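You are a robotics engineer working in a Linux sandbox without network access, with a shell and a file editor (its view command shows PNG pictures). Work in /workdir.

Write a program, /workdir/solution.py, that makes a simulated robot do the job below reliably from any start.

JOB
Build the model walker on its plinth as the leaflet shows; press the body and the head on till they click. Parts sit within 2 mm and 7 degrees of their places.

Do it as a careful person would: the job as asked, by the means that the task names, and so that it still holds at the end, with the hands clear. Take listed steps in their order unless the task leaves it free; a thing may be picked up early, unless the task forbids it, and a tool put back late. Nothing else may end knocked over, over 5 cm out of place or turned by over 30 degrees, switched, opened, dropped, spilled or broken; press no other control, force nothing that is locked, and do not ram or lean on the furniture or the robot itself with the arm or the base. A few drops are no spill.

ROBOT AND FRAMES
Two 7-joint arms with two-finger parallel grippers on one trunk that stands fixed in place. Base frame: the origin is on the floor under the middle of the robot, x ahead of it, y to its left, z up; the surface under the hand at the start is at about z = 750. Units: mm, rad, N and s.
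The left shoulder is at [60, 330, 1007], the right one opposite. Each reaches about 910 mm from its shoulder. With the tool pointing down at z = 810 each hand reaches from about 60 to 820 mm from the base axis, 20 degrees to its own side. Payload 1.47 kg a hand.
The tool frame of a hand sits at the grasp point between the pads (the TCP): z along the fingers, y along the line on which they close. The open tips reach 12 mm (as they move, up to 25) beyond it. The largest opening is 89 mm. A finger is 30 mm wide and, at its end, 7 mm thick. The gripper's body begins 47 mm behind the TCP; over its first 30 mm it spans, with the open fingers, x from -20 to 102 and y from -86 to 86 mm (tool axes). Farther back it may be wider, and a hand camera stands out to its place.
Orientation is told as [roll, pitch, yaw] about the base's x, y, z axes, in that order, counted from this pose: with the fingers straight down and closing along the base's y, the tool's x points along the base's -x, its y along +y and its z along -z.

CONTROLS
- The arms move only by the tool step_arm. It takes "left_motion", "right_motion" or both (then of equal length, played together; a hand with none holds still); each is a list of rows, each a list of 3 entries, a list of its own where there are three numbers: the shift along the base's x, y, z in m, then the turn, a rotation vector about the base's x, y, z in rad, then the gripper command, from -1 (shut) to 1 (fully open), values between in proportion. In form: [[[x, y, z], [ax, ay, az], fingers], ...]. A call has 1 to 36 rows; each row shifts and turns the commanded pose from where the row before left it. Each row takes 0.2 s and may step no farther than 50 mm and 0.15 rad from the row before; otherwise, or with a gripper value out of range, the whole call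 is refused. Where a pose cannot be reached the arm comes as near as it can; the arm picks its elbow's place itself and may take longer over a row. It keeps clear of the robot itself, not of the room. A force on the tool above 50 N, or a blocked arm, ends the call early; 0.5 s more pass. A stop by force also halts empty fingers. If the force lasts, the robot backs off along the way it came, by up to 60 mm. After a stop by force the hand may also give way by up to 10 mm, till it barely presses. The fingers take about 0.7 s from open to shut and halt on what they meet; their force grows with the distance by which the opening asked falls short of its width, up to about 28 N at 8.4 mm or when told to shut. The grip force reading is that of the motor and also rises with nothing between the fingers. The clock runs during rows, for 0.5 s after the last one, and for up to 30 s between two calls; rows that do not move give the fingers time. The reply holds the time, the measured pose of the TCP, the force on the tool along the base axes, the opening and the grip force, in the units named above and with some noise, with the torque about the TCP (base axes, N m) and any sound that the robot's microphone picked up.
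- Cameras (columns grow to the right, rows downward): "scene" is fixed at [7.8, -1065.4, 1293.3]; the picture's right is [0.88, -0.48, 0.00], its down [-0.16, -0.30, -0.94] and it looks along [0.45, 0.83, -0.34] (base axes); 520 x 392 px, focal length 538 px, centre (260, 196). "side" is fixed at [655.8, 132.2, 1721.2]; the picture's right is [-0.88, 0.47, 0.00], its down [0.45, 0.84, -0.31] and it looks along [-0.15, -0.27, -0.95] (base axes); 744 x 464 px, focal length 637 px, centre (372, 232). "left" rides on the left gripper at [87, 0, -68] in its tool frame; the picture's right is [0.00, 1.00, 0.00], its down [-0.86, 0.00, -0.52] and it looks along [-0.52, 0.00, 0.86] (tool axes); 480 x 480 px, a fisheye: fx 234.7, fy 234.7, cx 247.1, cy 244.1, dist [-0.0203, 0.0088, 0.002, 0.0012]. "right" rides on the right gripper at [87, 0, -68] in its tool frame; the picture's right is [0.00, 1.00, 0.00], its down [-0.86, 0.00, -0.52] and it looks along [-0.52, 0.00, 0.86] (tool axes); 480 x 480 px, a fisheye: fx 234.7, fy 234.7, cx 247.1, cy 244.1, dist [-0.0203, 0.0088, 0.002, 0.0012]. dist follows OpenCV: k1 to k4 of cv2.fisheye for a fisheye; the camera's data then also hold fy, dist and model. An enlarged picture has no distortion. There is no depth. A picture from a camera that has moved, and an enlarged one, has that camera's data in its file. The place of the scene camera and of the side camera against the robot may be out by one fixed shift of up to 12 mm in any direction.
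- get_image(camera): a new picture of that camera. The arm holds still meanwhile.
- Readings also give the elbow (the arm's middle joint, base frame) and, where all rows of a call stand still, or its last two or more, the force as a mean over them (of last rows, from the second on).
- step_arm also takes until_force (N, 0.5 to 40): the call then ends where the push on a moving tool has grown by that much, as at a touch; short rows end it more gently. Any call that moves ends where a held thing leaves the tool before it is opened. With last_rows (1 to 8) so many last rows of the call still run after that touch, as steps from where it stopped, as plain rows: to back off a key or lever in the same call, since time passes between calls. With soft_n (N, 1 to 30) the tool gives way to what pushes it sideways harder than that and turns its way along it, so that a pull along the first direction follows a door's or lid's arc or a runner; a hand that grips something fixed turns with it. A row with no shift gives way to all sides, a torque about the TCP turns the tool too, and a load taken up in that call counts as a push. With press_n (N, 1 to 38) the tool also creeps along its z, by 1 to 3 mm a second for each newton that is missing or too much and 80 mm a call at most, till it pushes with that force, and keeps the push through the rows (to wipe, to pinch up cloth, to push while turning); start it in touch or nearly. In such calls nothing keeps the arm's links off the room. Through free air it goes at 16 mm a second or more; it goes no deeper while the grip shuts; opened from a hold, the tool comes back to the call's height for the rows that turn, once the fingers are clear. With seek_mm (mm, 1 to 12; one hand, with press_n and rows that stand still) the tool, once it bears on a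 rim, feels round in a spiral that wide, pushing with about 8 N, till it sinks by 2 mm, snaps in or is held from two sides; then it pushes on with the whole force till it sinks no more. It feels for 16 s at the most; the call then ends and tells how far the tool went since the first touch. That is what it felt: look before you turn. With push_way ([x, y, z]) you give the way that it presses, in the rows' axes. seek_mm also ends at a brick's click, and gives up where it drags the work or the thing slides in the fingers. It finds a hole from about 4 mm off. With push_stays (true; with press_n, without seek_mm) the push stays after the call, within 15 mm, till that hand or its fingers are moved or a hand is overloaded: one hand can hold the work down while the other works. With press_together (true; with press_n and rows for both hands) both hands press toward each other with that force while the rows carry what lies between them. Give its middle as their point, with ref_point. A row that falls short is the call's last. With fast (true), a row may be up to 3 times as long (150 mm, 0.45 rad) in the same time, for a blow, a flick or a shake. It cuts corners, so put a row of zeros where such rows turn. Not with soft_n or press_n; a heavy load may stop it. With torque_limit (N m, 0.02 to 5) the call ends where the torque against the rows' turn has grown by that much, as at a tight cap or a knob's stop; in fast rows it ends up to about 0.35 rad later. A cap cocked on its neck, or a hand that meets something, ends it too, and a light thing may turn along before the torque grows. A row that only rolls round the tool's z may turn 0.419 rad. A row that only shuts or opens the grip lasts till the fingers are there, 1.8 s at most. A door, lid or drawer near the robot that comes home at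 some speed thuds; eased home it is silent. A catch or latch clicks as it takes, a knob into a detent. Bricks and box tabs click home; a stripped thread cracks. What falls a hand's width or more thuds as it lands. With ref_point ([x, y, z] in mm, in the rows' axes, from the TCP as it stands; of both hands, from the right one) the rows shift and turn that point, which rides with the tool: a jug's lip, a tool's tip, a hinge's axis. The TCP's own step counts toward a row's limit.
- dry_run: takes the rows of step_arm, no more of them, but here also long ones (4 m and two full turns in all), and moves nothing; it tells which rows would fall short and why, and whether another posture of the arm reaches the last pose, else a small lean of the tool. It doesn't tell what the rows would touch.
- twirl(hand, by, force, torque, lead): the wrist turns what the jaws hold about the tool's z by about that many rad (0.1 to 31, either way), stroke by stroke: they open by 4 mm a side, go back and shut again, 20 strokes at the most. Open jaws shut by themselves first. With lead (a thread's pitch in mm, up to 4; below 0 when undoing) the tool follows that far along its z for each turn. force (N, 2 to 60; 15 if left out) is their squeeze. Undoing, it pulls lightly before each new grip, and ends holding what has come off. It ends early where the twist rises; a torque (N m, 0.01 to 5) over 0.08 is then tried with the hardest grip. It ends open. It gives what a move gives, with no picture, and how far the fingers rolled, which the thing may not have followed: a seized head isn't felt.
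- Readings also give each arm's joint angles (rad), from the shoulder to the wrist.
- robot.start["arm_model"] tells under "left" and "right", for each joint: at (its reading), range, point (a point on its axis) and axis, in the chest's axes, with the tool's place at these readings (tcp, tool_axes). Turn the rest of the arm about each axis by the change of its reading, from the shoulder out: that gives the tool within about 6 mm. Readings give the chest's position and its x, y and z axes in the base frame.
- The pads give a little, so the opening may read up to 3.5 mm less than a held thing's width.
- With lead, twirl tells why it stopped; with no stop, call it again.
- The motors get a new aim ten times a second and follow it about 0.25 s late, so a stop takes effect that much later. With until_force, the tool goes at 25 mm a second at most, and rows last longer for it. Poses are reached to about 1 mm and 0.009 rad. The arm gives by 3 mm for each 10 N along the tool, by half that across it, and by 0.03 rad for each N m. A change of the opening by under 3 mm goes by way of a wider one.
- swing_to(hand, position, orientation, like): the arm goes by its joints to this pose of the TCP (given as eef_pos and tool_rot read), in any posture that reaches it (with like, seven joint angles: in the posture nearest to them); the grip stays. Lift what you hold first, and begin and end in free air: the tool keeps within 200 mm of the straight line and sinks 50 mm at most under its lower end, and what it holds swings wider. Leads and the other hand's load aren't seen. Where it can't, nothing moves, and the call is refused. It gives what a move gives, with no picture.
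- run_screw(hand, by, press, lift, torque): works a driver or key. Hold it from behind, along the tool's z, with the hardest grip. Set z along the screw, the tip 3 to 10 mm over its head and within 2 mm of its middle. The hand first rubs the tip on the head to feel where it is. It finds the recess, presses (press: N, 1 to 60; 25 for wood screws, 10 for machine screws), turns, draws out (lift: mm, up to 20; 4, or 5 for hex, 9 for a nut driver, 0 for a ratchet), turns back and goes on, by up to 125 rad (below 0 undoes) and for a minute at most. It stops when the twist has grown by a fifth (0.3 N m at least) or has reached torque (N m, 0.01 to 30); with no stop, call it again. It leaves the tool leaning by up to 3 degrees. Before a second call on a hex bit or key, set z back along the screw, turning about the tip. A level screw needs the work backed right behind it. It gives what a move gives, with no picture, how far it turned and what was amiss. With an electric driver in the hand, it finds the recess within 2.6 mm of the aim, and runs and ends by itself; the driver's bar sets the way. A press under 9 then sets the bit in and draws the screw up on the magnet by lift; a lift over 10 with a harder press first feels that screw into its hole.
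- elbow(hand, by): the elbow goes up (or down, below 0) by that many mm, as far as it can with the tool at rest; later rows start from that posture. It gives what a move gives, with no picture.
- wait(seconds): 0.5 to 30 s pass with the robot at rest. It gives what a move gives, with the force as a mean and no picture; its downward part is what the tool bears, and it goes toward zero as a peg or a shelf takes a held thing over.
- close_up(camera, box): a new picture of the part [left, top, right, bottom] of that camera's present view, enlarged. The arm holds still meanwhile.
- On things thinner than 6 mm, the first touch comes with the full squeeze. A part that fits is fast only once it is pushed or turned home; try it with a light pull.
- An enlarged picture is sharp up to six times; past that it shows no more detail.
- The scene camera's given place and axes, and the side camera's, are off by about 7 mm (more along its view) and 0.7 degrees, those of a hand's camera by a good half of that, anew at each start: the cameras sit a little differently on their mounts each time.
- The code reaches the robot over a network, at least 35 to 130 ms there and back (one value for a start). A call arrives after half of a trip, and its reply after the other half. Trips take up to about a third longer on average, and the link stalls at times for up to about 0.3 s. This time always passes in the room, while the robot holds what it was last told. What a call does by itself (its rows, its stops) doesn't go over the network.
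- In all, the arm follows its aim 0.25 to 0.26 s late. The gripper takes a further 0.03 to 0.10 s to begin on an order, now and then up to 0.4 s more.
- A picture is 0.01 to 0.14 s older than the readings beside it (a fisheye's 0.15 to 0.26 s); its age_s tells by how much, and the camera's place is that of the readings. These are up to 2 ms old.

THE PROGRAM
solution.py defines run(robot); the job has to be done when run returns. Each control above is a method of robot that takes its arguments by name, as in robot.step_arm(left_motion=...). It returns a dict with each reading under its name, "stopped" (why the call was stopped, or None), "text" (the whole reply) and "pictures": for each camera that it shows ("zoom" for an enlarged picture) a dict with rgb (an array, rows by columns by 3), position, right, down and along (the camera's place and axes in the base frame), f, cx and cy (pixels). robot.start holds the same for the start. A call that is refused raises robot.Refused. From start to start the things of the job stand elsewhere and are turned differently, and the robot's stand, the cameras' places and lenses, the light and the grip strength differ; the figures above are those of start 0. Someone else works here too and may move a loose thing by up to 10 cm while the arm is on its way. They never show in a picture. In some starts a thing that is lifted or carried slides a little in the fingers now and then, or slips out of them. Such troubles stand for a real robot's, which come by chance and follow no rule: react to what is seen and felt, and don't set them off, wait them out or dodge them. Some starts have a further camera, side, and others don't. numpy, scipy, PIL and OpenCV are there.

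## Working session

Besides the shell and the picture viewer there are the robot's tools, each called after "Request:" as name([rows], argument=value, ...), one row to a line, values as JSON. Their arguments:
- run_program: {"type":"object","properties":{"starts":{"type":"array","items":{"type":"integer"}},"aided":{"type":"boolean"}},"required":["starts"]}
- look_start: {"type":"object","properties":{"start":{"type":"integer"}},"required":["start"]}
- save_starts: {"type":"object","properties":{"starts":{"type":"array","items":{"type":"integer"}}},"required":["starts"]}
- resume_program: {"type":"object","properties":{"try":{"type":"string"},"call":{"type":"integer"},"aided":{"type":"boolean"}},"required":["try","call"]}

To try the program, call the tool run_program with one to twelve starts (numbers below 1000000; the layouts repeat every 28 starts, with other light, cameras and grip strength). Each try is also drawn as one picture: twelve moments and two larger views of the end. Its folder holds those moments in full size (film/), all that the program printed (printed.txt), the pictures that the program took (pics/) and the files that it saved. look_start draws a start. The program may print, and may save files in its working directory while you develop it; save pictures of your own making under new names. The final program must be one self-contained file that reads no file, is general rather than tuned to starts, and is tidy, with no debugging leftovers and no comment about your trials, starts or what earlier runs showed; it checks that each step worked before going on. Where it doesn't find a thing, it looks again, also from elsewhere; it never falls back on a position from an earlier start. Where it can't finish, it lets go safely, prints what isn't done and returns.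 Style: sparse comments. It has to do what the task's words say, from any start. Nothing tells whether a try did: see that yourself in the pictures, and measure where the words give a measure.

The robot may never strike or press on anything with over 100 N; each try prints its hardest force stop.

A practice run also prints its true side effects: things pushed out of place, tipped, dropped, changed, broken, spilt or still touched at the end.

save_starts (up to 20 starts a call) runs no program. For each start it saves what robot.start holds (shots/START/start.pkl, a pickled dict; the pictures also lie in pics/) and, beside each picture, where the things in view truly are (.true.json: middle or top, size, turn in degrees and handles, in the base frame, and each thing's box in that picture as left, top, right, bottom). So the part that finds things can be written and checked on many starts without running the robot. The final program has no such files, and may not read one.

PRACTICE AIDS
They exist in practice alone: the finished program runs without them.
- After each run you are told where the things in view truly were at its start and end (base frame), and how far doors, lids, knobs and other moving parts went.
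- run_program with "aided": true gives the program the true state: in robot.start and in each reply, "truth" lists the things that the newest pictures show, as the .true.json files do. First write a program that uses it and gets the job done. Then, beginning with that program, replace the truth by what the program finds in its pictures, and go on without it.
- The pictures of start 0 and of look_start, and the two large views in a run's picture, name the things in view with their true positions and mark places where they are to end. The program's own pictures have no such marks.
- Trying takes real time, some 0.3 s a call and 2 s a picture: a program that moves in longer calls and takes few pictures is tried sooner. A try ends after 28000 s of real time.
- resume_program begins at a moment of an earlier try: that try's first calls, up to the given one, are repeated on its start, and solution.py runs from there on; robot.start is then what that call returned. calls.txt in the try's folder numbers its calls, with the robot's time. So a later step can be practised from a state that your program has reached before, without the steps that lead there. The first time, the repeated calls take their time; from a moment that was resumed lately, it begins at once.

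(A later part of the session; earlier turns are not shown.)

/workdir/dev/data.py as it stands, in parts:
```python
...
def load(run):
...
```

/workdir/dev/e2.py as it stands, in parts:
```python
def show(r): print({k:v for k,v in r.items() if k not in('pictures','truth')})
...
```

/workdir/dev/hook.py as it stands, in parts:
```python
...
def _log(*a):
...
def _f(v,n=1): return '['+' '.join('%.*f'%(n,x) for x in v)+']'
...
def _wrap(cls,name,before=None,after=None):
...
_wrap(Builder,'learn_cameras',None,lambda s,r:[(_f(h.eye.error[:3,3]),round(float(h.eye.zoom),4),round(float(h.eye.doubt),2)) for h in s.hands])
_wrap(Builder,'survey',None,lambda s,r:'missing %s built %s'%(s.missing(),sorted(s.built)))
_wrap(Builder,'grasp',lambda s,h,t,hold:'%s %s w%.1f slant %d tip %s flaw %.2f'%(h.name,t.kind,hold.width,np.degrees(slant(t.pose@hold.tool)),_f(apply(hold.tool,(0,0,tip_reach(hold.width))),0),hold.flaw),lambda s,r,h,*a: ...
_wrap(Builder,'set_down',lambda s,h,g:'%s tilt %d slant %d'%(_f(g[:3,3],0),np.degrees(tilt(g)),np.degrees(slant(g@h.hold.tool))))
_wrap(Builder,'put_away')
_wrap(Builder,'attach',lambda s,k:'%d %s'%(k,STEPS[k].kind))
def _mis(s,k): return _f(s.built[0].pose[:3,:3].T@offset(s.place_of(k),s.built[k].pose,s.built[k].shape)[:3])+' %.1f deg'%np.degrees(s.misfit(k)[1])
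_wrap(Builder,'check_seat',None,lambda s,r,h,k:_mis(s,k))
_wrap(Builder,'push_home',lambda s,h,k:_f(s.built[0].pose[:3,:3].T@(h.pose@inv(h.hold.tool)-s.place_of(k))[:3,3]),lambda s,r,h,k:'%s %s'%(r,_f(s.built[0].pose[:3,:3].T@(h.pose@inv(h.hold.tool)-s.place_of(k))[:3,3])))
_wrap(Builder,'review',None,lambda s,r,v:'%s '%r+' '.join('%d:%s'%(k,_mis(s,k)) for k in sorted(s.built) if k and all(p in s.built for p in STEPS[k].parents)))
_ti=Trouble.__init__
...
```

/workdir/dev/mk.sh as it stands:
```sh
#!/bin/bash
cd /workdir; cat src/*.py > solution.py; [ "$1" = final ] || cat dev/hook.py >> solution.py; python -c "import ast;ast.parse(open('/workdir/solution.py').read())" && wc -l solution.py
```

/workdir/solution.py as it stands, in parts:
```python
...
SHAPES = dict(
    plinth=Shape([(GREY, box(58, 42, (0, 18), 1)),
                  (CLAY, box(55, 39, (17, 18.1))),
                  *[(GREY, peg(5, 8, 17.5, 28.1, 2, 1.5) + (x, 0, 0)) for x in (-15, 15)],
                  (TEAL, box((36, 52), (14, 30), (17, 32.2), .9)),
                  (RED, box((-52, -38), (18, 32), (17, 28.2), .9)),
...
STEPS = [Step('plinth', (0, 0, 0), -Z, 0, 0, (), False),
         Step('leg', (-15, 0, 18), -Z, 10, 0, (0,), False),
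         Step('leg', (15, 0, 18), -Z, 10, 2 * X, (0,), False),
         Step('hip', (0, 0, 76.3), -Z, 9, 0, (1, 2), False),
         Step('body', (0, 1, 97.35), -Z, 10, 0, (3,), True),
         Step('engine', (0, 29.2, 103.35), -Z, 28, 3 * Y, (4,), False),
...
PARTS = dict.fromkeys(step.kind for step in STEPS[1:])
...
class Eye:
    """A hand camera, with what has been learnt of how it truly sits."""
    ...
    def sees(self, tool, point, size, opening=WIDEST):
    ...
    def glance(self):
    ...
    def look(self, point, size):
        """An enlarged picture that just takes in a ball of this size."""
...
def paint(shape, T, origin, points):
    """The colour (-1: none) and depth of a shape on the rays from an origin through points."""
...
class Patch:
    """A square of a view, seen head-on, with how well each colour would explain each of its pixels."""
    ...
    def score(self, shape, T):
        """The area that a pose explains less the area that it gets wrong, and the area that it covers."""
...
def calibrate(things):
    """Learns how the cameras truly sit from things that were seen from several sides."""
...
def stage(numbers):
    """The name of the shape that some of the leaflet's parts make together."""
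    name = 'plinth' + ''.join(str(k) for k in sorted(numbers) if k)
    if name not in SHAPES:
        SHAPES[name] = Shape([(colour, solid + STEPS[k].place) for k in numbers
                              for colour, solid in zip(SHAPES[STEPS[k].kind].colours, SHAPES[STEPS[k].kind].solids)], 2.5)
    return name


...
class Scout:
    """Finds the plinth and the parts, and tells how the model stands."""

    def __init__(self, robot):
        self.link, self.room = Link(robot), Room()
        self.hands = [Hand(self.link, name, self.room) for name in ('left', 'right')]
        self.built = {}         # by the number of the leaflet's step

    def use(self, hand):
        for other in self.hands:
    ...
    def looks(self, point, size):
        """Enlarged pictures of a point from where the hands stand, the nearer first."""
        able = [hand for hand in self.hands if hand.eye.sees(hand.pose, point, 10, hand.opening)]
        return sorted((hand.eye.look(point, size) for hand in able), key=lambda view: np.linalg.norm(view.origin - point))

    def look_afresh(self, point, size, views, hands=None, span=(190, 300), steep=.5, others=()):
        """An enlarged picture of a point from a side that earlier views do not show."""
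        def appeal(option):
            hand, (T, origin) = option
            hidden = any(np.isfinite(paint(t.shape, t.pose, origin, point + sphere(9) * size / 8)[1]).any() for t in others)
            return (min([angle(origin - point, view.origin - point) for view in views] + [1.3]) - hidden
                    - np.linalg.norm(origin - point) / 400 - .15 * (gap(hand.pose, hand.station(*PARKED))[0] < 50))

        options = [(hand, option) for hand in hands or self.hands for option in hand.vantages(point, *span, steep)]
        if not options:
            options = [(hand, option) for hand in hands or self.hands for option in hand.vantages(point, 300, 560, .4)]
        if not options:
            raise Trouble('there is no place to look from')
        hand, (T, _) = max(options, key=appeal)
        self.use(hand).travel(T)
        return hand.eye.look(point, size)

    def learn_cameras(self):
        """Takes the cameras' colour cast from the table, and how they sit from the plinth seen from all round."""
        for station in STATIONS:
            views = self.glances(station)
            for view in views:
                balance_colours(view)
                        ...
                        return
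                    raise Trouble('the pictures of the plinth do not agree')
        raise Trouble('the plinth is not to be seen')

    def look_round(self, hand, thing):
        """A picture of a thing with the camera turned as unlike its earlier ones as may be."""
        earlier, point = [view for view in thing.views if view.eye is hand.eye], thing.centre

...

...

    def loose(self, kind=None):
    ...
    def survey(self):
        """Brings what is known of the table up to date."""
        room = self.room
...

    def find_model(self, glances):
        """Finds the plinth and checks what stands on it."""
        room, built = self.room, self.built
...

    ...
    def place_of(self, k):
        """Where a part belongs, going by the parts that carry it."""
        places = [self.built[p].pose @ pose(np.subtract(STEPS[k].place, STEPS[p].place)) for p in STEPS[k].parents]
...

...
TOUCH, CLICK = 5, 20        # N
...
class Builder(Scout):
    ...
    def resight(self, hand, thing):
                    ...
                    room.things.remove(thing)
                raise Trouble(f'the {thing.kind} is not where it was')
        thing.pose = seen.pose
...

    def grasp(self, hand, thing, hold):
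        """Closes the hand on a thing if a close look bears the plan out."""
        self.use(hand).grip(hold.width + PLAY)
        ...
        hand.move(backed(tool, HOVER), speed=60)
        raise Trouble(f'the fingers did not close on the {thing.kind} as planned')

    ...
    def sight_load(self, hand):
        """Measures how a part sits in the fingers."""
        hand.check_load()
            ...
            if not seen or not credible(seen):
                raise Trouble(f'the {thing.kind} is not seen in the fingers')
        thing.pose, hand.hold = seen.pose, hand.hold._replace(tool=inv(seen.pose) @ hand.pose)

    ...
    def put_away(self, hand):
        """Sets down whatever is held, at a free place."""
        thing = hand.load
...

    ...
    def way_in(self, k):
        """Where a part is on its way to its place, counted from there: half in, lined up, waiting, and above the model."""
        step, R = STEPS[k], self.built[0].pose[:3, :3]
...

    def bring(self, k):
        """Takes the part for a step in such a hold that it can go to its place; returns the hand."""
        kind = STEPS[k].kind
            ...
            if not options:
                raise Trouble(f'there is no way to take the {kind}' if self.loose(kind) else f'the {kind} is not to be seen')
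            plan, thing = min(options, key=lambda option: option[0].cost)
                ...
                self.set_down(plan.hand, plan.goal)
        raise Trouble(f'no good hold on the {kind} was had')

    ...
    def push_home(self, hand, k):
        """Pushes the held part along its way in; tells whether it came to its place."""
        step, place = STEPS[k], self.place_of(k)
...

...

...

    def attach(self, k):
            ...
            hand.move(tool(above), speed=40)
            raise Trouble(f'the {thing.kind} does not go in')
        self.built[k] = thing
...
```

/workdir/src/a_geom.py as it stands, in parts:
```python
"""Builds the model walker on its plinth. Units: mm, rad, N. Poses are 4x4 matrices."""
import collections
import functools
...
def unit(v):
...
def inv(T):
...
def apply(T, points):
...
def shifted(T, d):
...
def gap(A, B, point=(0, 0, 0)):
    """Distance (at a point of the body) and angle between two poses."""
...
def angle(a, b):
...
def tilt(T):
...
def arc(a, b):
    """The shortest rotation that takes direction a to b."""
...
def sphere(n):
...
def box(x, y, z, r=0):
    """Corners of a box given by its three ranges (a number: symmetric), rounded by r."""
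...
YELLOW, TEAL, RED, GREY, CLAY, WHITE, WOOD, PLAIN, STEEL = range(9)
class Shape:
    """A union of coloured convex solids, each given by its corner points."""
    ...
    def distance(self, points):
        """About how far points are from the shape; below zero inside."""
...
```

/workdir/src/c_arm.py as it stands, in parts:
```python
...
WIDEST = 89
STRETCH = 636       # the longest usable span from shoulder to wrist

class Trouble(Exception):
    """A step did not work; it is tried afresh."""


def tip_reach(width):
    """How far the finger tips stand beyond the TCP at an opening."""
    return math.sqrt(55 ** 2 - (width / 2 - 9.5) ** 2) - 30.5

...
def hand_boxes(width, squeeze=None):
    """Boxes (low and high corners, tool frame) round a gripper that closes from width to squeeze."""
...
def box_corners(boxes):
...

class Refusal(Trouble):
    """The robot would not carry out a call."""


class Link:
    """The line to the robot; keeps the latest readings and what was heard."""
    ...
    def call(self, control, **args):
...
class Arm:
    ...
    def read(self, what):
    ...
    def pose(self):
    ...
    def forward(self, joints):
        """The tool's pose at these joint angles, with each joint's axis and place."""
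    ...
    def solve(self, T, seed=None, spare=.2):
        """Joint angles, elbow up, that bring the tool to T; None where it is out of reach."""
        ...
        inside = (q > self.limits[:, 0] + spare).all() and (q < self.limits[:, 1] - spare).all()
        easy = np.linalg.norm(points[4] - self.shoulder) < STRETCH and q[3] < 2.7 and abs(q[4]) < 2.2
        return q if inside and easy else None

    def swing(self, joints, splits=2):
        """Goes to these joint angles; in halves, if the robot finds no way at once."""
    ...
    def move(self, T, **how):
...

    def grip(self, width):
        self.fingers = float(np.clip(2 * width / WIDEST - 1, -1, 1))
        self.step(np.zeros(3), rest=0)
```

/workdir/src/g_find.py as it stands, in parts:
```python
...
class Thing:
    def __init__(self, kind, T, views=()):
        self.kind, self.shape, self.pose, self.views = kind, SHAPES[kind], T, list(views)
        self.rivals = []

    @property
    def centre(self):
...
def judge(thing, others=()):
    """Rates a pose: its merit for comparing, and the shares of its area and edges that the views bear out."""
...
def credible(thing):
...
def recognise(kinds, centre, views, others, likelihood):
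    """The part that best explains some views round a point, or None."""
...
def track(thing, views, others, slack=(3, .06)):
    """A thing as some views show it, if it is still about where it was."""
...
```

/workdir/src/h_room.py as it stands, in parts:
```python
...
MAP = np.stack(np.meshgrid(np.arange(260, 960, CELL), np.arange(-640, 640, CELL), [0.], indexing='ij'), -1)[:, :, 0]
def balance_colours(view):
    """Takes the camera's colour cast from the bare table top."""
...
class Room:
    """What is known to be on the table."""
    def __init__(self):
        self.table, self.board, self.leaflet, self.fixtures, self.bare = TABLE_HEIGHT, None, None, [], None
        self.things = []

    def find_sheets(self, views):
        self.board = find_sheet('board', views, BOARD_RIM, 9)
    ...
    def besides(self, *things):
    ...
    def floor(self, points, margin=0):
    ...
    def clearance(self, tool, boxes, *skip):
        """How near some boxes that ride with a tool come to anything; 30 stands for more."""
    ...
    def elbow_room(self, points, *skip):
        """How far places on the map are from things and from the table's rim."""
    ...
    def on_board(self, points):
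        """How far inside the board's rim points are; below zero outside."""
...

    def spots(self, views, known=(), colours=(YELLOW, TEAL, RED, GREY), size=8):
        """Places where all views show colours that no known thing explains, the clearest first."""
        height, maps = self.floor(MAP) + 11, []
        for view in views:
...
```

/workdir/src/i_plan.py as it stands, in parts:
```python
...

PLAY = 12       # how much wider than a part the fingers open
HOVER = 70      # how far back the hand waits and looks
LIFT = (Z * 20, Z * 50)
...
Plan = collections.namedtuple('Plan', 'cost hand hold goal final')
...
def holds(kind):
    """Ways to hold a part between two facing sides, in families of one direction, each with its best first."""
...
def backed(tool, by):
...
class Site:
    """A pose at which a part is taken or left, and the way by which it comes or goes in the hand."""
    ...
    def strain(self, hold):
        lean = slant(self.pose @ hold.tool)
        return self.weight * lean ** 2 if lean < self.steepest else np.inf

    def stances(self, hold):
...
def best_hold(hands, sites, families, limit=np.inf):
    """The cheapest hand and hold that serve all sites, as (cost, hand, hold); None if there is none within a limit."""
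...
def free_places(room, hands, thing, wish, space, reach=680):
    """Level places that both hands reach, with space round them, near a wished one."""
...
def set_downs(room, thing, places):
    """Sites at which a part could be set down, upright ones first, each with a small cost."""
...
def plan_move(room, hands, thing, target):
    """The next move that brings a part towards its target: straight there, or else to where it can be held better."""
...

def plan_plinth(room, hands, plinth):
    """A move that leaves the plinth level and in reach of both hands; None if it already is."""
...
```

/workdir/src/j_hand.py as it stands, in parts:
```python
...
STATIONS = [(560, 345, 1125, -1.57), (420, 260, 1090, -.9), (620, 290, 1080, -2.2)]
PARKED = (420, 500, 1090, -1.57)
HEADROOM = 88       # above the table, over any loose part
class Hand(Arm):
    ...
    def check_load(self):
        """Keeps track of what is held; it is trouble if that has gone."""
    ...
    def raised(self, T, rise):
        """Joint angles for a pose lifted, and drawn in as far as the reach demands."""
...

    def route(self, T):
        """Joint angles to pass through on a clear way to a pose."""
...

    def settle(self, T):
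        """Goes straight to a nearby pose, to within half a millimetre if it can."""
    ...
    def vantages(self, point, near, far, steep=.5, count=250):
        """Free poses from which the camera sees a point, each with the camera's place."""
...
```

```bash
cd /workdir; mkdir -p bak; cp -r src bak/src_018; python - <<'E'
import re
def sub(f,a,b,n=1):
    s=open('src/'+f).read(); assert s.count(a)>=1,(f,a); s=s.replace(a,b) if n==0 else s.replace(a,b,n); open('src/'+f,'w').write(s)
# arm
sub('c_arm.py','''class Refusal(Trouble):
    """The robot would not carry out a call."""


''','')
sub('c_arm.py','''    """A step did not work; it is tried afresh."""
''','''    """A step did not work; it is tried afresh."""


class NoWay(Trouble):
    """An arm cannot get to a pose."""
''')
sub('c_arm.py','Refusal','NoWay',0)
sub('c_arm.py','''        easy = np.linalg.norm(points[4] - self.shoulder) < STRETCH and q[3] < 2.7 and abs(q[4]) < 2.2
''','''        easy = np.linalg.norm(points[4] - self.shoulder) < STRETCH and q[0] < 1.15 and q[3] < 2.7 and abs(q[4]) < 2.2
''')
sub('c_arm.py','''    def grip(self, width):''','''    def probe(self, T, speed, force=TOUCH):
        """Goes towards a pose until the same touch is felt twice."""
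        for _ in range(5):
            before = self.pose
            if not self.move(T, speed=speed, until_force=force) or gap(before, self.pose)[0] < 1.5:
                return

    def grip(self, width):''')
sub('c_arm.py','''STRETCH = 636 ''','''TOUCH = 5           # N
STRETCH = 636 ''')
# room
sub('h_room.py','''        self.things = []

''','''        self.loose, self.model = [], {}         # the model's parts go by the numbers of the leaflet's steps

    @property
    def things(self):
        return self.loose + list(self.model.values())

    def remove(self, thing):
        self.loose = [t for t in self.loose if t is not thing]
        self.model = {k: t for k, t in self.model.items() if t is not thing}

''')
sub('h_room.py','''colours=(YELLOW, TEAL, RED, GREY), size=8):''','''colours=(YELLOW, TEAL, RED, GREY), size=8, rise=0):''')
sub('h_room.py','''height, maps = self.floor(MAP) + 11, []''','''height, maps = self.floor(MAP) + 11 + rise, []''')
sub('g_find.py','''        self.rivals = []
''','''        self.rivals, self.failed = [], []
''')
# plan
sub('i_plan.py','PLAY = 12 ','PLAY = 10 ')
sub('i_plan.py','''        return self.weight * lean ** 2 if lean < self.steepest else np.inf
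''','''        failures = sum(gap(hold.tool, old.tool)[1] < .2 for old in self.thing.failed)
        return self.weight * lean ** 2 + .4 * failures if lean < self.steepest else np.inf
''')
s=open('src/i_plan.py').read()
s=s[:s.index('def plan_plinth')]+'''def plan_aside(room, hands, thing, places):
    """A move that leaves a thing at one of some places."""
    start, best = Site(room, thing, thing.pose), None
    for site, extra in set_downs(room, thing, places):
        extra = 4 * extra + tilt(site.pose)
        found = best_hold(hands, (start, site), holds(thing.kind), best.cost - extra if best else np.inf)
        if found:
            best = Plan(found[0] + extra, *found[1:], site.pose, False)
    return best


def plan_plinth(room, hands, plinth):
    """A move that leaves the plinth level and in reach of both hands; None if it already is."""
    middle = plinth.pose[:3, 3]
    rim = room.on_board(apply(plinth.pose, box(58, 42, 0)))
    firm = tilt(plinth.pose) < .03 and (room.on_board(middle) > 28 or rim.max() < 0)
    span = max(np.linalg.norm((middle - hand.shoulder)[:2]) for hand in hands)
    if firm and span < 650 and room.elbow_room(middle[None], plinth)[0] > 65:
        return None
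    return plan_aside(room, hands, plinth, free_places(room, hands, plinth, middle, 30, 640))
'''
open('src/i_plan.py','w').write(s)
# hand
s=open('src/j_hand.py').read()
a=s.index('    def route(self, T):'); b=s.index('    def settle(self, T):')
s=s[:a]+'''    def route(self, T, narrow):
        """Joint angles to pass through on a clear way to a pose, which may be as tight as its ends for some distance."""
        ends, boxes = (self.pose, T), self.boxes()
        corners, spare = box_corners(boxes), [self.room.clearance(end, boxes) - 1.5 for end in ends]

        def clear(a, b):
            count = 3 + int(np.abs((b - a) * (40, 40, 30, 30, 15, 20, 8)).max())
            for joints in np.linspace(a, b, count):
                tool = self.forward(joints)[0]
                away = [np.linalg.norm(apply(tool, corners) - apply(end, corners), axis=1).min() for end in ends]
                afar = min(np.linalg.norm((tool - end)[:2, 3]) for end in ends) > 60
                if afar and apply(tool, corners)[:, 2].min() < self.room.table + HEADROOM:
                    return False
                if self.room.clearance(tool, boxes) < min(22, *(s + .12 * max(0, d - narrow) for s, d in zip(spare, away))):
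                    return False
            return True

        start, goal = self.read('joint angles'), self.solve(T)
        if goal is None:
            raise NoWay('a pose is out of reach')
        rises = (45, 90, 140, 200, 270)
        leaving, coming = ([q] + [via for rise in rises if (via := self.raised(end, rise)) is not None and clear(q, via)]
                           for q, end in zip((start, goal), ends))
        for i, j in sorted(itertools.product(range(len(leaving)), range(len(coming))), key=sum):
            if clear(leaving[i], coming[j]):
                return [leaving[i]] * (i > 0) + [coming[j]] * (j > 0) + [goal]
        return None

    def back_out(self):
        """Leaves a tight place in a straight line, in the direction that gains the most room."""
        boxes, now = self.boxes(), self.pose

        def ease(way):
            rooms = [self.room.clearance(shifted(now, way * d), boxes) for d in (5, 12, 22, 35, 50)]
            return min(rooms) + .1 * sum(rooms)

        ways = [Z, -now[:3, 2], *unit(sphere(30)[:12]), unit((self.shoulder - now[:3, 3]) * (1, 1, 0))]
        self.probe(shifted(now, 50 * max(ways, key=ease)), 25)

    def travel(self, T):
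        far, turn = gap(self.pose, T)
        if far < 3 and turn < .03:
            return
        try:
            way = self.route(T, 0) or self.route(T, 70)
            if not way:
                self.back_out()
                way = self.route(T, 0) or self.route(T, 70)
            if not way:
                raise NoWay('there is no clear way')
            for joints in way:
                self.swing(joints)
        finally:
            self.check_load()

'''+s[b:]
open('src/j_hand.py','w').write(s)
E
cat > src/k_survey.py <<'E'


# ---------------------------------------------------------------- looking round

def stage(numbers):
    """The name of the shape that some of the leaflet's parts make together."""
    name = 'plinth' + ''.join(str(k) for k in sorted(numbers) if k)
    if name not in SHAPES:
        SHAPES[name] = Shape([(colour, solid + STEPS[k].place) for k in numbers
                              for colour, solid in zip(SHAPES[STEPS[k].kind].colours, SHAPES[STEPS[k].kind].solids)], 2.5)
    return name


def sure(thing):
    return bool(thing) and credible(thing) and all(thing.merit > rival.merit + 240 for rival in thing.rivals)


def shown(thing, glances, others):
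    patches = [Patch(view, thing.centre, thing.shape.radius, 2, others) for view in glances]
    gain, area = np.sum([patch.score(thing.shape, thing.pose) for patch in patches], axis=0)
    return gain >= -.15 * area


class Scout:
    """Finds the plinth and the parts, and tells how the model stands."""

    def __init__(self, robot):
        self.link, self.room = Link(robot), Room()
        self.hands = [Hand(self.link, name, self.room) for name in ('left', 'right')]

    def use(self, hand):
        for other in self.hands:
            if other is not hand:
                other.travel(other.station(*PARKED))
        return hand

    def glances(self, station):
        for hand in sorted(self.hands, key=lambda hand: hand.pose[1, 3] * hand.side):
            hand.travel(hand.station(*station))
            if hand.opening < WIDEST - 4 and not hand.load:
                hand.grip(WIDEST)
        return [hand.eye.glance() for hand in self.hands]

    def looks(self, point, size):
        """Enlarged pictures of a point from where the hands stand, the nearer first."""
        able = [hand for hand in self.hands if hand.eye.sees(hand.pose, point, 10, hand.opening)]
        return sorted((hand.eye.look(point, size) for hand in able), key=lambda view: np.linalg.norm(view.origin - point))

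    def look_from(self, options, appeal, point, size):
        """An enlarged picture from the most appealing vantage that can be reached."""
        for hand, T, _ in sorted(options, key=lambda option: -appeal(*option))[:5]:
            try:
                self.use(hand).travel(T)
            except NoWay:
                continue
            return hand.eye.look(point, size)
        raise Trouble('there is no place to look from')

    def look_afresh(self, point, size, views, hands=None, others=()):
        """An enlarged picture of a point from a side that earlier views do not show."""
        def appeal(hand, T, origin):
            hidden = any(np.isfinite(paint(t.shape, t.pose, origin, point + sphere(9) * size / 8)[1]).any() for t in others)
            return (min([angle(origin - point, view.origin - point) for view in views] + [1.3]) - hidden
                    - np.linalg.norm(origin - point) / 400 - .15 * (gap(hand.pose, hand.station(*PARKED))[0] < 50))

        def options(*span):
            return [(hand, *vantage) for hand in hands or self.hands for vantage in hand.vantages(point, *span)]

        return self.look_from(options(190, 300) or options(300, 600, .4), appeal, point, size)

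    def look_round(self, hand, thing):
        """A picture of a thing with the camera turned as unlike its earlier ones as may be."""
        earlier, point = [view for view in thing.views if view.eye is hand.eye], thing.centre

        def appeal(hand, T, origin):
            unlike = [gap(T, view.tool)[1] + angle(origin - point, view.origin - point) for view in earlier]
            return min(unlike, default=0) - np.linalg.norm(origin - point) / 300

        def options(*span):
            return [(hand, *vantage) for vantage in hand.vantages(point, *span)]

        return self.look_from(options(230, 420, .5, 400) or options(400, 700, .35, 800), appeal, point, 2.6 * thing.shape.radius)

    def learn_cameras(self):
        """Takes the cameras' colour cast from the table, and how they sit from the plinth seen from all round."""
        for hand in self.hands:
            hand.eye = Eye(hand)
        for station in STATIONS:
            views = self.glances(station)
            for view in views:
                balance_colours(view)
            self.room.find_sheets(views)
            for spot in self.room.spots(views, colours=(CLAY,), size=24)[:3]:
                views = self.looks(spot, 220)
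                found = (recognise(['plinth'], spot, [view], (), lambda shape, T: 1) for view in views)
                plinth = next(filter(sure, found), None)
                if plinth:
                    plinth.views = views
                    for hand in self.hands:
                        for _ in range(4):
                            plinth.views.append(self.look_round(hand, plinth))
                    calibrate([plinth])
                    calibrate([plinth])
                    if judge(plinth).agreement[0] > .65 and max(hand.eye.doubt for hand in self.hands) < 1.5:
                        self.room.model = {0: plinth}
                        return
                    raise Trouble('the pictures of the plinth do not agree')
        raise Trouble('the plinth is not to be seen')

    def missing(self):
        wanted = collections.Counter(step.kind for step in STEPS[1:])
        return list(wanted - collections.Counter(thing.kind for thing in self.room.things))

    def survey(self):
        """Brings what is known of the table up to date."""
        room = self.room
        for station in STATIONS:
            views = self.glances(station)
            if station is STATIONS[0]:
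                room.find_sheets(views)
            room.loose = [thing for thing in room.loose if shown(thing, views, room.besides(thing))]
            found = self.find_model(views)
            if found:
                self.find_parts(views)
                if self.missing() and len(room.model) > 1:
                    self.inspect()
                if not self.missing():
                    return
        if not found:
            raise Trouble('the plinth is not to be seen')

    def find_model(self, glances):
        """Finds the plinth and checks what stands on it."""
        room, before = self.room, self.room.model
        if before and self.review(self.looks(*self.extent())):
            return True
        numbers, room.model = sorted(before) or [0], {}
        for spot in room.spots(glances, room.loose, (CLAY,), 24)[:3]:
            views = self.looks(spot + Z * 40 * (len(numbers) > 1), 280)
            for count in range(len(numbers), 0, -1) if views else ():
                kind = stage(numbers[:count])
                found = recognise([kind], spot + Z * (SHAPES[kind].centre[2] - 17), views, room.besides(), room.likelihood)
                if sure(found):
                    room.model = {k: Thing(STEPS[k].kind, found.pose @ pose(STEPS[k].place)) for k in numbers}
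                    return self.review(views)
        room.model = before
        return False

    def extent(self):
        """The middle and the size of the model as it stands, with room for one more part."""
        shape = SHAPES[stage(self.room.model)]
        return apply(self.room.model[0].pose, shape.centre + Z * 15), 2.1 * shape.radius + 40

    def inspect(self):
        """Looks the model over from near by."""
        views = []
        for _ in range(3):
            views.append(self.look_afresh(*self.extent(), views))
        if not self.review(views):
            raise Trouble('the plinth is not where it was')

    def review(self, views):
        """Measures the model from the bottom up and keeps the parts that are on it; false if the plinth has gone."""
        model, proven, likely = self.room.model, set(), set()
        for k, step in enumerate(STEPS if views else ()):
            new = k not in model
            if not all(p in model for p in step.parents) or new and step.kind not in self.missing():
                continue
            thing = Thing(step.kind, self.place_of(k) if k else model[0].pose)
            model[k] = thing
            seen = track(thing, views, self.room.besides(thing))
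            far, turn = gap(seen.pose, thing.pose, thing.shape.centre)
            if credible(seen) and (not k or far < step.travel + 1 and turn < .3):
                thing.pose = seen.pose
                proven.add(k)
            elif not k:
                break
            elif new:
                del model[k]
            elif seen.area < 250 or seen.agreement[0] > .4 and far < 3:
                likely.add(k)
        if not proven:
            return False
        for k in sorted(model, reverse=True):
            proven.update(STEPS[k].parents if k in proven else ())
        for k in sorted(set(model) - proven):
            if k not in likely or not all(p in model for p in STEPS[k].parents):
                del model[k]
        return True

    def place_of(self, k):
        """Where a part belongs, going by the parts that carry it."""
        model = self.room.model
        places = [model[p].pose @ pose(np.subtract(STEPS[k].place, STEPS[p].place)) for p in STEPS[k].parents]
        turn = model[0].pose[:3, :3] if len(places) > 1 else places[0][:3, :3]
        return pose(np.mean([T[:3, 3] for T in places], axis=0), turn)

    def find_parts(self, glances):
        """Looks at every spot that may be a part, on the table and then on the model."""
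        room, doubtful, tried = self.room, [], []
        for rise in (0, 22, 65, 110):
            for _ in range(4 if rise else 16):
                if not self.missing() or len(doubtful) > len(self.missing()) + 3:
                    break
                fresh = [spot for spot in room.spots(glances, room.things, rise=rise)
                         if all(np.linalg.norm(spot - old) > 25 for old in tried)
                         and (not rise or np.linalg.norm((spot - room.model[0].centre)[:2]) < 80)]
                if not fresh:
                    break
                tried.append(fresh[0])
                views = self.looks(fresh[0], 150)
                thing = views and recognise(list(PARTS), fresh[0], views, room.besides(), room.likelihood)
                if sure(thing) and len(views) > 1 and thing.kind in self.missing() and thing.agreement[0] > .7:
                    room.loose.append(thing)
                elif thing and thing.agreement[0] > .2:
                    doubtful.append(thing)
        for thing in sorted(doubtful, key=lambda t: -sum(t.agreement)):
            self.settle_doubt(thing.centre, thing.views)

    def settle_doubt(self, point, views):
        """Looks at a spot from more sides until it is plain which part lies there, if any."""
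        room = self.room
        for extra in range(4):
            if not self.missing() or any(np.linalg.norm(t.centre - point) < 18 for t in room.things):
                return
            if extra:
                try:
                    views = [self.look_afresh(point, 115, views, others=room.besides())] + views
                except Trouble:
                    return
            thing = recognise(self.missing(), point, views, room.besides(), room.likelihood)
            if not thing or thing.agreement[0] < .3:
                return
            point = thing.centre
            if len(views) > 1 and (sure(thing) or extra == 3 and credible(thing)):
                room.loose.append(thing)
E
cat > src/l_build.py <<'E'


# ---------------------------------------------------------------- building

CLICK = 20          # N
ENTRY = 4           # the gap before a joint at which a part is lined up
PATIENCE = 10       # troubles in a row, without progress, before giving up


class Builder(Scout):
    def __init__(self, robot):
        super().__init__(robot)
        self.clicked, self.reseated = set(), collections.Counter()

    def resight(self, hand, thing):
        """Measures a thing from where the hand stands; tells whether it was where it was thought to be."""
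        room, before = self.room, thing.pose
        views = [hand.eye.look(thing.centre, 2.2 * thing.shape.radius + 20)]
        seen = track(thing, views, room.besides(thing), (2, .04))
        if not credible(seen):
            views.insert(0, self.look_afresh(thing.centre, 2.2 * thing.shape.radius + 50, views, [hand], room.besides(thing)))
            seen = recognise([thing.kind], thing.centre, views, room.besides(thing), room.likelihood)
            if not sure(seen):
                if thing in room.loose:
                    room.remove(thing)
                raise Trouble(f'the {thing.kind} is not where it was')
        thing.pose = seen.pose
        far, turn = gap(before, thing.pose, thing.shape.centre)
        return len(views) == 1 and far < 5 and turn < .12

    def grasp(self, hand, thing, hold):
        """Closes the hand on a thing if a close look bears the plan out."""
        thing.failed.append(hold)
        self.use(hand).travel(backed(thing.pose @ hold.tool, HOVER))
        hand.grip(hold.width + PLAY)
        if not self.resight(hand, thing):
            return False
        tool = thing.pose @ hold.tool
        if self.room.clearance(tool, hand_boxes(hold.width + PLAY, hold.width), thing) < 1:
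            return False
        hand.move(backed(tool, 36), speed=60)
        hand.probe(tool, 25)
        if gap(hand.pose, tool)[0] < 3:
            hand.grip(0)
            if abs(hand.opening - hold.width) < 4.5:
                hand.load, hand.hold, thing.failed = thing, hold, []
                self.room.remove(thing)
                return True
            hand.grip(hold.width + PLAY)
        hand.move(backed(tool, HOVER), speed=60)
        raise Trouble(f'the fingers did not close on the {thing.kind} as planned')

    def lift(self, hand):
        hand.step(LIFT[-1], speed=50)
        hand.check_load()

    def release(self, hand, k=None):
        """Lets go of a part, which is loose unless it is the plinth or has a step's number."""
        hand.check_load()
        thing, hand.load = hand.load, None
        if k or thing.kind == 'plinth':
            self.room.model[k or 0] = thing
        else:
            self.room.loose.append(thing)
        hand.grip(min(WIDEST, hand.opening + PLAY))
        end = backed(hand.pose, HOVER)
        hand.move(backed(hand.pose, 36), speed=30, rest=0)
        hand.move(end, speed=60, rest=2)

    def sight_load(self, hand):
        """Measures how a part sits in the fingers."""
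        hand.check_load()
        thing, others = hand.load, self.room.besides()
        views = [hand.eye.look(thing.centre, 2.2 * thing.shape.radius + 10)]
        seen = track(thing, views, others, (3, .1))
        if not credible(seen):
            seen = recognise([thing.kind], thing.centre, views, others,
                             lambda shape, T: np.interp(gap(T, thing.pose)[1], (.6, 2), (1, .7)))
            if not seen or not credible(seen):
                raise Trouble(f'the {thing.kind} is not seen in the fingers')
        thing.pose, hand.hold = seen.pose, hand.hold._replace(tool=inv(seen.pose) @ hand.pose)

    def check_room(self, hand, goal):
        """It is trouble if the hand, as it now holds its load, could not leave it at a pose."""
        tool, width = goal @ hand.hold.tool, round(hand.opening)
        if self.room.clearance(tool, hand_boxes(width + PLAY, width)) < 0 or hand.solve(tool, spare=.05) is None:
            raise Trouble(f'the {hand.load.kind} has shifted in the fingers')

    def set_down(self, hand, goal):
        thing = hand.load
        hand.travel(shifted(goal, LIFT[-1]) @ hand.hold.tool)
        self.sight_load(hand)
        self.check_room(hand, goal)
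        tool = goal @ hand.hold.tool
        hand.probe(shifted(tool, Z * 10), 25)
        hand.probe(shifted(tool, -Z * 6), 10)
        hand.check_load()
        if thing.pose[2, 3] > goal[2, 3] + 6:
            self.lift(hand)
            raise Trouble(f'something is in the way of the {thing.kind}')
        self.release(hand)
        self.resight(hand, thing)

    def put_away(self, hand):
        """Sets down whatever is held, at a free place."""
        thing = hand.load
        try:
            self.sight_load(hand)
        except Trouble:
            hand.check_load()
        places = free_places(self.room, self.hands, thing, thing.centre, 70)
        hand.rng.shuffle(places)
        site = next((site for site, _ in set_downs(self.room, thing, places) if best_hold([hand], (site,), [[hand.hold]])), None)
        if site:
            hand.travel(shifted(site.pose, LIFT[-1]) @ hand.hold.tool)
        elif places:
            hand.travel(shifted(hand.pose, places[0] + Z * (thing.shape.radius + 50) - thing.centre))
        hand.probe(shifted(hand.pose, Z * (self.room.table - thing.centre[2])), 20)
        self.release(hand)

    def shift(self, thing, plan):
        if self.grasp(plan.hand, thing, plan.hold):
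            self.lift(plan.hand)
            self.set_down(plan.hand, plan.goal)

    def stand_plinth(self):
        for _ in range(3):
            plan = plan_plinth(self.room, self.hands, self.room.model[0])
            if not plan:
                return
            self.shift(self.room.model[0], plan)

    def clear_away(self, things):
        """Moves the first of some things that can be moved to a free place; tells whether there was one."""
        for thing in things:
            plan = plan_aside(self.room, self.hands, thing, free_places(self.room, self.hands, thing, thing.centre, 90))
            if plan:
                self.shift(thing, plan)
                return True
        return False

    def way_in(self, k):
        """Where a part is on its way to its place, counted from there: half in, lined up, waiting, and above the model."""
        step, model = STEPS[k], self.room.model
        lined = -(step.travel + ENTRY) * step.way
        waiting = lined + step.aside + Z * 3 * (step.way[2] < 0)
        above = waiting + Z * max(10, SHAPES[stage(model)].high[2] + 20 - step.place[2] - waiting[2])
        return [model[0].pose[:3, :3] @ offset for offset in (lined / 2, lined, waiting, above)]

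    def bring(self, k):
        """Takes the part for a step in such a hold that it can go to its place; returns the hand."""
        room, kind = self.room, STEPS[k].kind
        for _ in range(10):
            strays = [t for t in room.loose if (np.abs(apply(inv(room.model[0].pose), t.centre)[:2]) < (60, 44)).all()]
            if self.clear_away([t for t in strays if t.kind != kind]):
                continue
            parts = [t for t in strays if t.kind == kind] or [t for t in room.loose if t.kind == kind]
            if not parts:
                raise Trouble(f'the {kind} is not to be seen')
            sites = [Site(room, t, self.place_of(k), self.way_in(k), steepest=.6, weight=1.6) for t in parts]
            options = [(plan, site.thing) for site in sites if (plan := plan_move(room, self.hands, site.thing, site))]
            if not options:
                near = {t: min(np.linalg.norm(t.centre - part.centre) for part in parts) for t in room.loose if t not in parts}
                if not self.clear_away([t for t in sorted(near, key=near.get) if near[t] < 110]):
                    raise Trouble(f'there is no way to take the {kind}')
                continue
            plan, thing = min(options, key=lambda option: option[0].cost)
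            if not plan.final:
                self.shift(thing, plan)
            elif self.grasp(plan.hand, thing, plan.hold):
                self.lift(plan.hand)
                return plan.hand
        raise Trouble(f'no good hold on the {kind} was had')

    def sight_parents(self, hand, k):
        """Measures the parts that are to carry a part."""
        parents = [self.room.model[p] for p in STEPS[k].parents]
        views = [hand.eye.look(np.mean([t.centre for t in parents], axis=0), 2.2 * parents[0].shape.radius + 20)]
        for thing in parents:
            seen = track(thing, views, self.room.besides(thing) + [hand.load] * bool(hand.load), (2, .02))
            if credible(seen):
                thing.pose = seen.pose
            elif seen.agreement[0] < .4 and seen.area > 250:
                raise Trouble(f'the {thing.kind} is not where it was')

    def seated(self, k, thing):
        """Whether a part is at its place. One that comes from above is either right down or well short of it."""
        step, place = STEPS[k], self.place_of(k)
        miss = offset(thing.pose, place, thing.shape)
        short = miss[:3] @ place[:3, :3] @ step.way
        return (short < (2.5 if step.way[2] else 1.1) and np.linalg.norm(miss[:3]) < 3.5
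                and np.linalg.norm(miss[3:]) < .11 and (k in self.clicked or not step.clicks))

    def push_home(self, hand, k):
        """Pushes the held part along its way in; tells whether it came to its place."""
        step, place = STEPS[k], self.place_of(k)
        way = place[:3, :3] @ step.way

        def left():
            hand.check_load()
            return (place @ hand.hold.tool - hand.pose)[:3, 3] @ way

        def clicked():
            return any(word in sound for sound in self.link.heard for word in ('snap', 'click'))

        self.link.heard.clear()
        hand.probe(shifted(hand.pose, way * (left() + 2)), 8)
        if step.clicks and left() < 5:
            for force in (CLICK, 1.5 * CLICK):
                if not clicked():
                    hand.step(way * (left() + force / 2.5), speed=6, until_force=force)
            if clicked() or self.reseated[k] > 1 and left() < 1:
                self.clicked.add(k)
        if left() < -.3:
            hand.step(way * left(), speed=6, rest=2)
        if step.way[2]:
            return k in self.clicked if step.clicks else left() < 2
        self.sight_load(hand)
        self.sight_parents(hand, k)
        return self.seated(k, hand.load)

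    def aim(self, hand, k, offset):
        """Brings the held part to an offset from its place, by sight."""
        self.sight_load(hand)
        self.sight_parents(hand, k)
        self.check_room(hand, self.place_of(k))
        hand.settle(shifted(self.place_of(k), offset) @ hand.hold.tool)

    def withdraw(self, hand, k):
        """Takes the held part back out of its joint and up, clear of the model."""
        _, lined, _, above = self.way_in(k)
        hand.check_load()
        out = max(0, (self.place_of(k)[:3, 3] + lined - hand.load.pose[:3, 3]) @ unit(lined))
        hand.step(unit(lined) * out, speed=15, rest=2)
        hand.check_load()
        return (self.place_of(k)[:3, 3] + above - hand.load.pose[:3, 3]) * Z

    def insert(self, hand, k, offsets):
        """Lines the held part up by way of some offsets, pushes it home, lets go and checks it."""
        thing, lined = hand.load, self.way_in(k)[1]
        across = (self.place_of(k)[:3, :3] @ arc(Z, STEPS[k].way)).T[:2]
        try:
            for miss in (0 * X, *across, *-across, None):
                for offset in offsets:
                    self.aim(hand, k, offset)
                if self.push_home(hand, k):
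                    break
                if miss is None:
                    raise Trouble(f'the {thing.kind} does not go in')
                self.withdraw(hand, k)
                offsets = [lined + miss]
        except Trouble:
            if hand.load:
                hand.step(self.withdraw(hand, k), speed=40)
            raise
        self.release(hand, k)
        self.check_seat(hand, k)

    def check_seat(self, hand, k):
        thing = self.room.model[k]
        self.sight_parents(hand, k)
        seen = track(thing, [hand.eye.look(thing.centre, 2.2 * thing.shape.radius + 20)], self.room.besides(thing))
        if not credible(seen):
            raise Trouble(f'the {thing.kind} is not seen on the model')
        thing.pose = seen.pose

    def attach(self, k):
        hand = self.bring(k)
        self.clicked.discard(k)
        _, lined, waiting, above = self.way_in(k)
        hand.travel(shifted(self.place_of(k), above) @ hand.hold.tool)
        self.insert(hand, k, [waiting, lined])

    def reseat(self, k):
        """Takes hold of a part that is on the model but not home, and pushes it in."""
        self.reseated[k] += 1
        thing = self.room.model[k]
        sites = [Site(self.room, thing, T, self.way_in(k)[:2], steepest=.8, weight=1.6) for T in (thing.pose, self.place_of(k))]
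        found = best_hold(self.hands, sites, holds(thing.kind))
        if found and self.grasp(found[1], thing, found[2]):
            self.insert(found[1], k, [])

    def unfinished(self):
        """The numbers of the steps whose parts are not on the model, or not home."""
        model = self.room.model
        bearing = {p for k in model for p in STEPS[k].parents}
        return [k for k in range(1, len(STEPS)) if k not in model or k not in bearing and not self.seated(k, model[k])]

    def next_step(self):
        return next((k for k in self.unfinished() if k not in self.room.model or self.reseated[k] < 4), None)

    def free_hands(self):
        for hand in self.hands:
            if hand.load:
                self.put_away(hand)

    def carry_on(self):
        """Takes stock, then goes on with the leaflet's steps until a last look finds them all done."""
        self.free_hands()
        if max(hand.eye.doubt for hand in self.hands) > 1.5 or not self.room.things:
            self.learn_cameras()
        self.survey()
        if len(self.room.model) == 1:
            self.stand_plinth()
        while True:
            if not self.next_step():
                self.inspect()
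            k = self.next_step()
            if not k:
                return
            if k in self.room.model:
                self.reseat(k)
            else:
                self.attach(k)

    def work(self):
        best, troubles = 0, 0
        while troubles < PATIENCE:
            try:
                self.carry_on()
                break
            except Exception as trouble:
                print(f'Taking stock, as {trouble}.')
                troubles = 0 if len(self.room.model) > best else troubles + 1
                best = max(best, len(self.room.model))
        for tidy in (self.free_hands, self.free_hands, lambda: self.use(None)):
            with contextlib.suppress(Trouble):
                tidy()
        left = [STEPS[k].kind for k in self.unfinished()]
        print(f'Not done: {", ".join(left)}.' if left else 'The walker is built.')


def run(robot):
    Builder(robot).work()
E
sed -i 's/^import collections$/import collections\nimport contextlib/' src/a_geom.py
python - <<'E'
s=open('/workdir/dev/hook.py').read()
s=s.replace("s.built[0]","s.room.model[0]").replace("sorted(s.built)","sorted(s.room.model)").replace("p in s.built","p in s.room.model")
a=s.index('def _mis(s,k)'); b=s.index('\n',a)
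s=s[:a]+'''def _mis(s,k):
    m=s.room.model; o=offset(s.place_of(k),m[k].pose,m[k].shape); return _f(m[0].pose[:3,:3].T@o[:3])+' %.1f deg'%np.degrees(np.linalg.norm(o[3:]))'''+s[b:]
s=s.replace("_wrap(Builder,'put_away')","""_wrap(Builder,'put_away'); _wrap(Builder,'inspect'); _wrap(Builder,'reseat',lambda s,k:k); _wrap(Hand,'back_out'); _wrap(Builder,'withdraw')
_co=Builder.carry_on
def _carry(s):
    try: _co(s)
    except Trouble: raise
    except Exception: _log(_tb.format_exc()); raise
Builder.carry_on=_carry""")
open('/workdir/dev/hook.py','w').write(s)
E
grep -n "things" dev/t_plan.py dev/t_rec.py dev/ds.py | head -20; dev/mk.sh; python -m pyflakes solution.py 2>&1 | head
```

```text
dev/t_plan.py:11:            room.things.append(recognise([NAME[t['name']]],np.array(t['centre']),W,room.besides(),room.likelihood))
dev/t_plan.py:12:        pickle.dump([(t.kind,t.pose) for t in room.things],open(f,'wb'))
dev/t_plan.py:13:    room.things=[Thing(k,T) for k,T in pickle.load(open(f,'rb'))]
dev/t_plan.py:14:    B.built={0:[t for t in room.things if t.kind=='plinth'][0]}
dev/t_rec.py:17:            if not rnd: room.things.append(recognise(['plinth'],c,W,room.besides(),room.likelihood))
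dev/t_rec.py:21:        if R[i] and credible(R[i]): room.things.append(R[i])
2048 solution.py
python3.13: No module named pyflakes
```

```bash
cd /workdir; python - <<'E'
def sub(f,a,b,n=1):
    s=open('src/'+f).read(); assert s.count(a)>=1,(f,a); s=s.replace(a,b) if n==0 else s.replace(a,b,n); open('src/'+f,'w').write(s)
sub('l_build.py','''        self.use(hand).travel(backed(thing.pose @ hold.tool, HOVER))
''','''        if self.use(hand).opening > hold.width + PLAY + 3:
            hand.grip(hold.width + PLAY)
        hand.travel(backed(thing.pose @ hold.tool, HOVER))
''')
sub('l_build.py','''        return len(views) == 1 and far < 5''','''        if far > 10:
            thing.failed = []
        return len(views) == 1 and far < 5''')
sub('l_build.py','''        if max(hand.eye.doubt for hand in self.hands) > 1.5 or not self.room.things:''','''        if not self.room.things:''')
sub('c_arm.py','''        self.fingers = float(np.clip(2 * width / WIDEST - 1, -1, 1))
        self.step(np.zeros(3), rest=0)''','''        fingers = float(np.clip(2 * width / WIDEST - 1, -1, 1))
        if fingers != self.fingers:
            self.fingers = fingers
            self.step(np.zeros(3), rest=0)''')
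E
dev/mk.sh
```

```text
2054 solution.py
```

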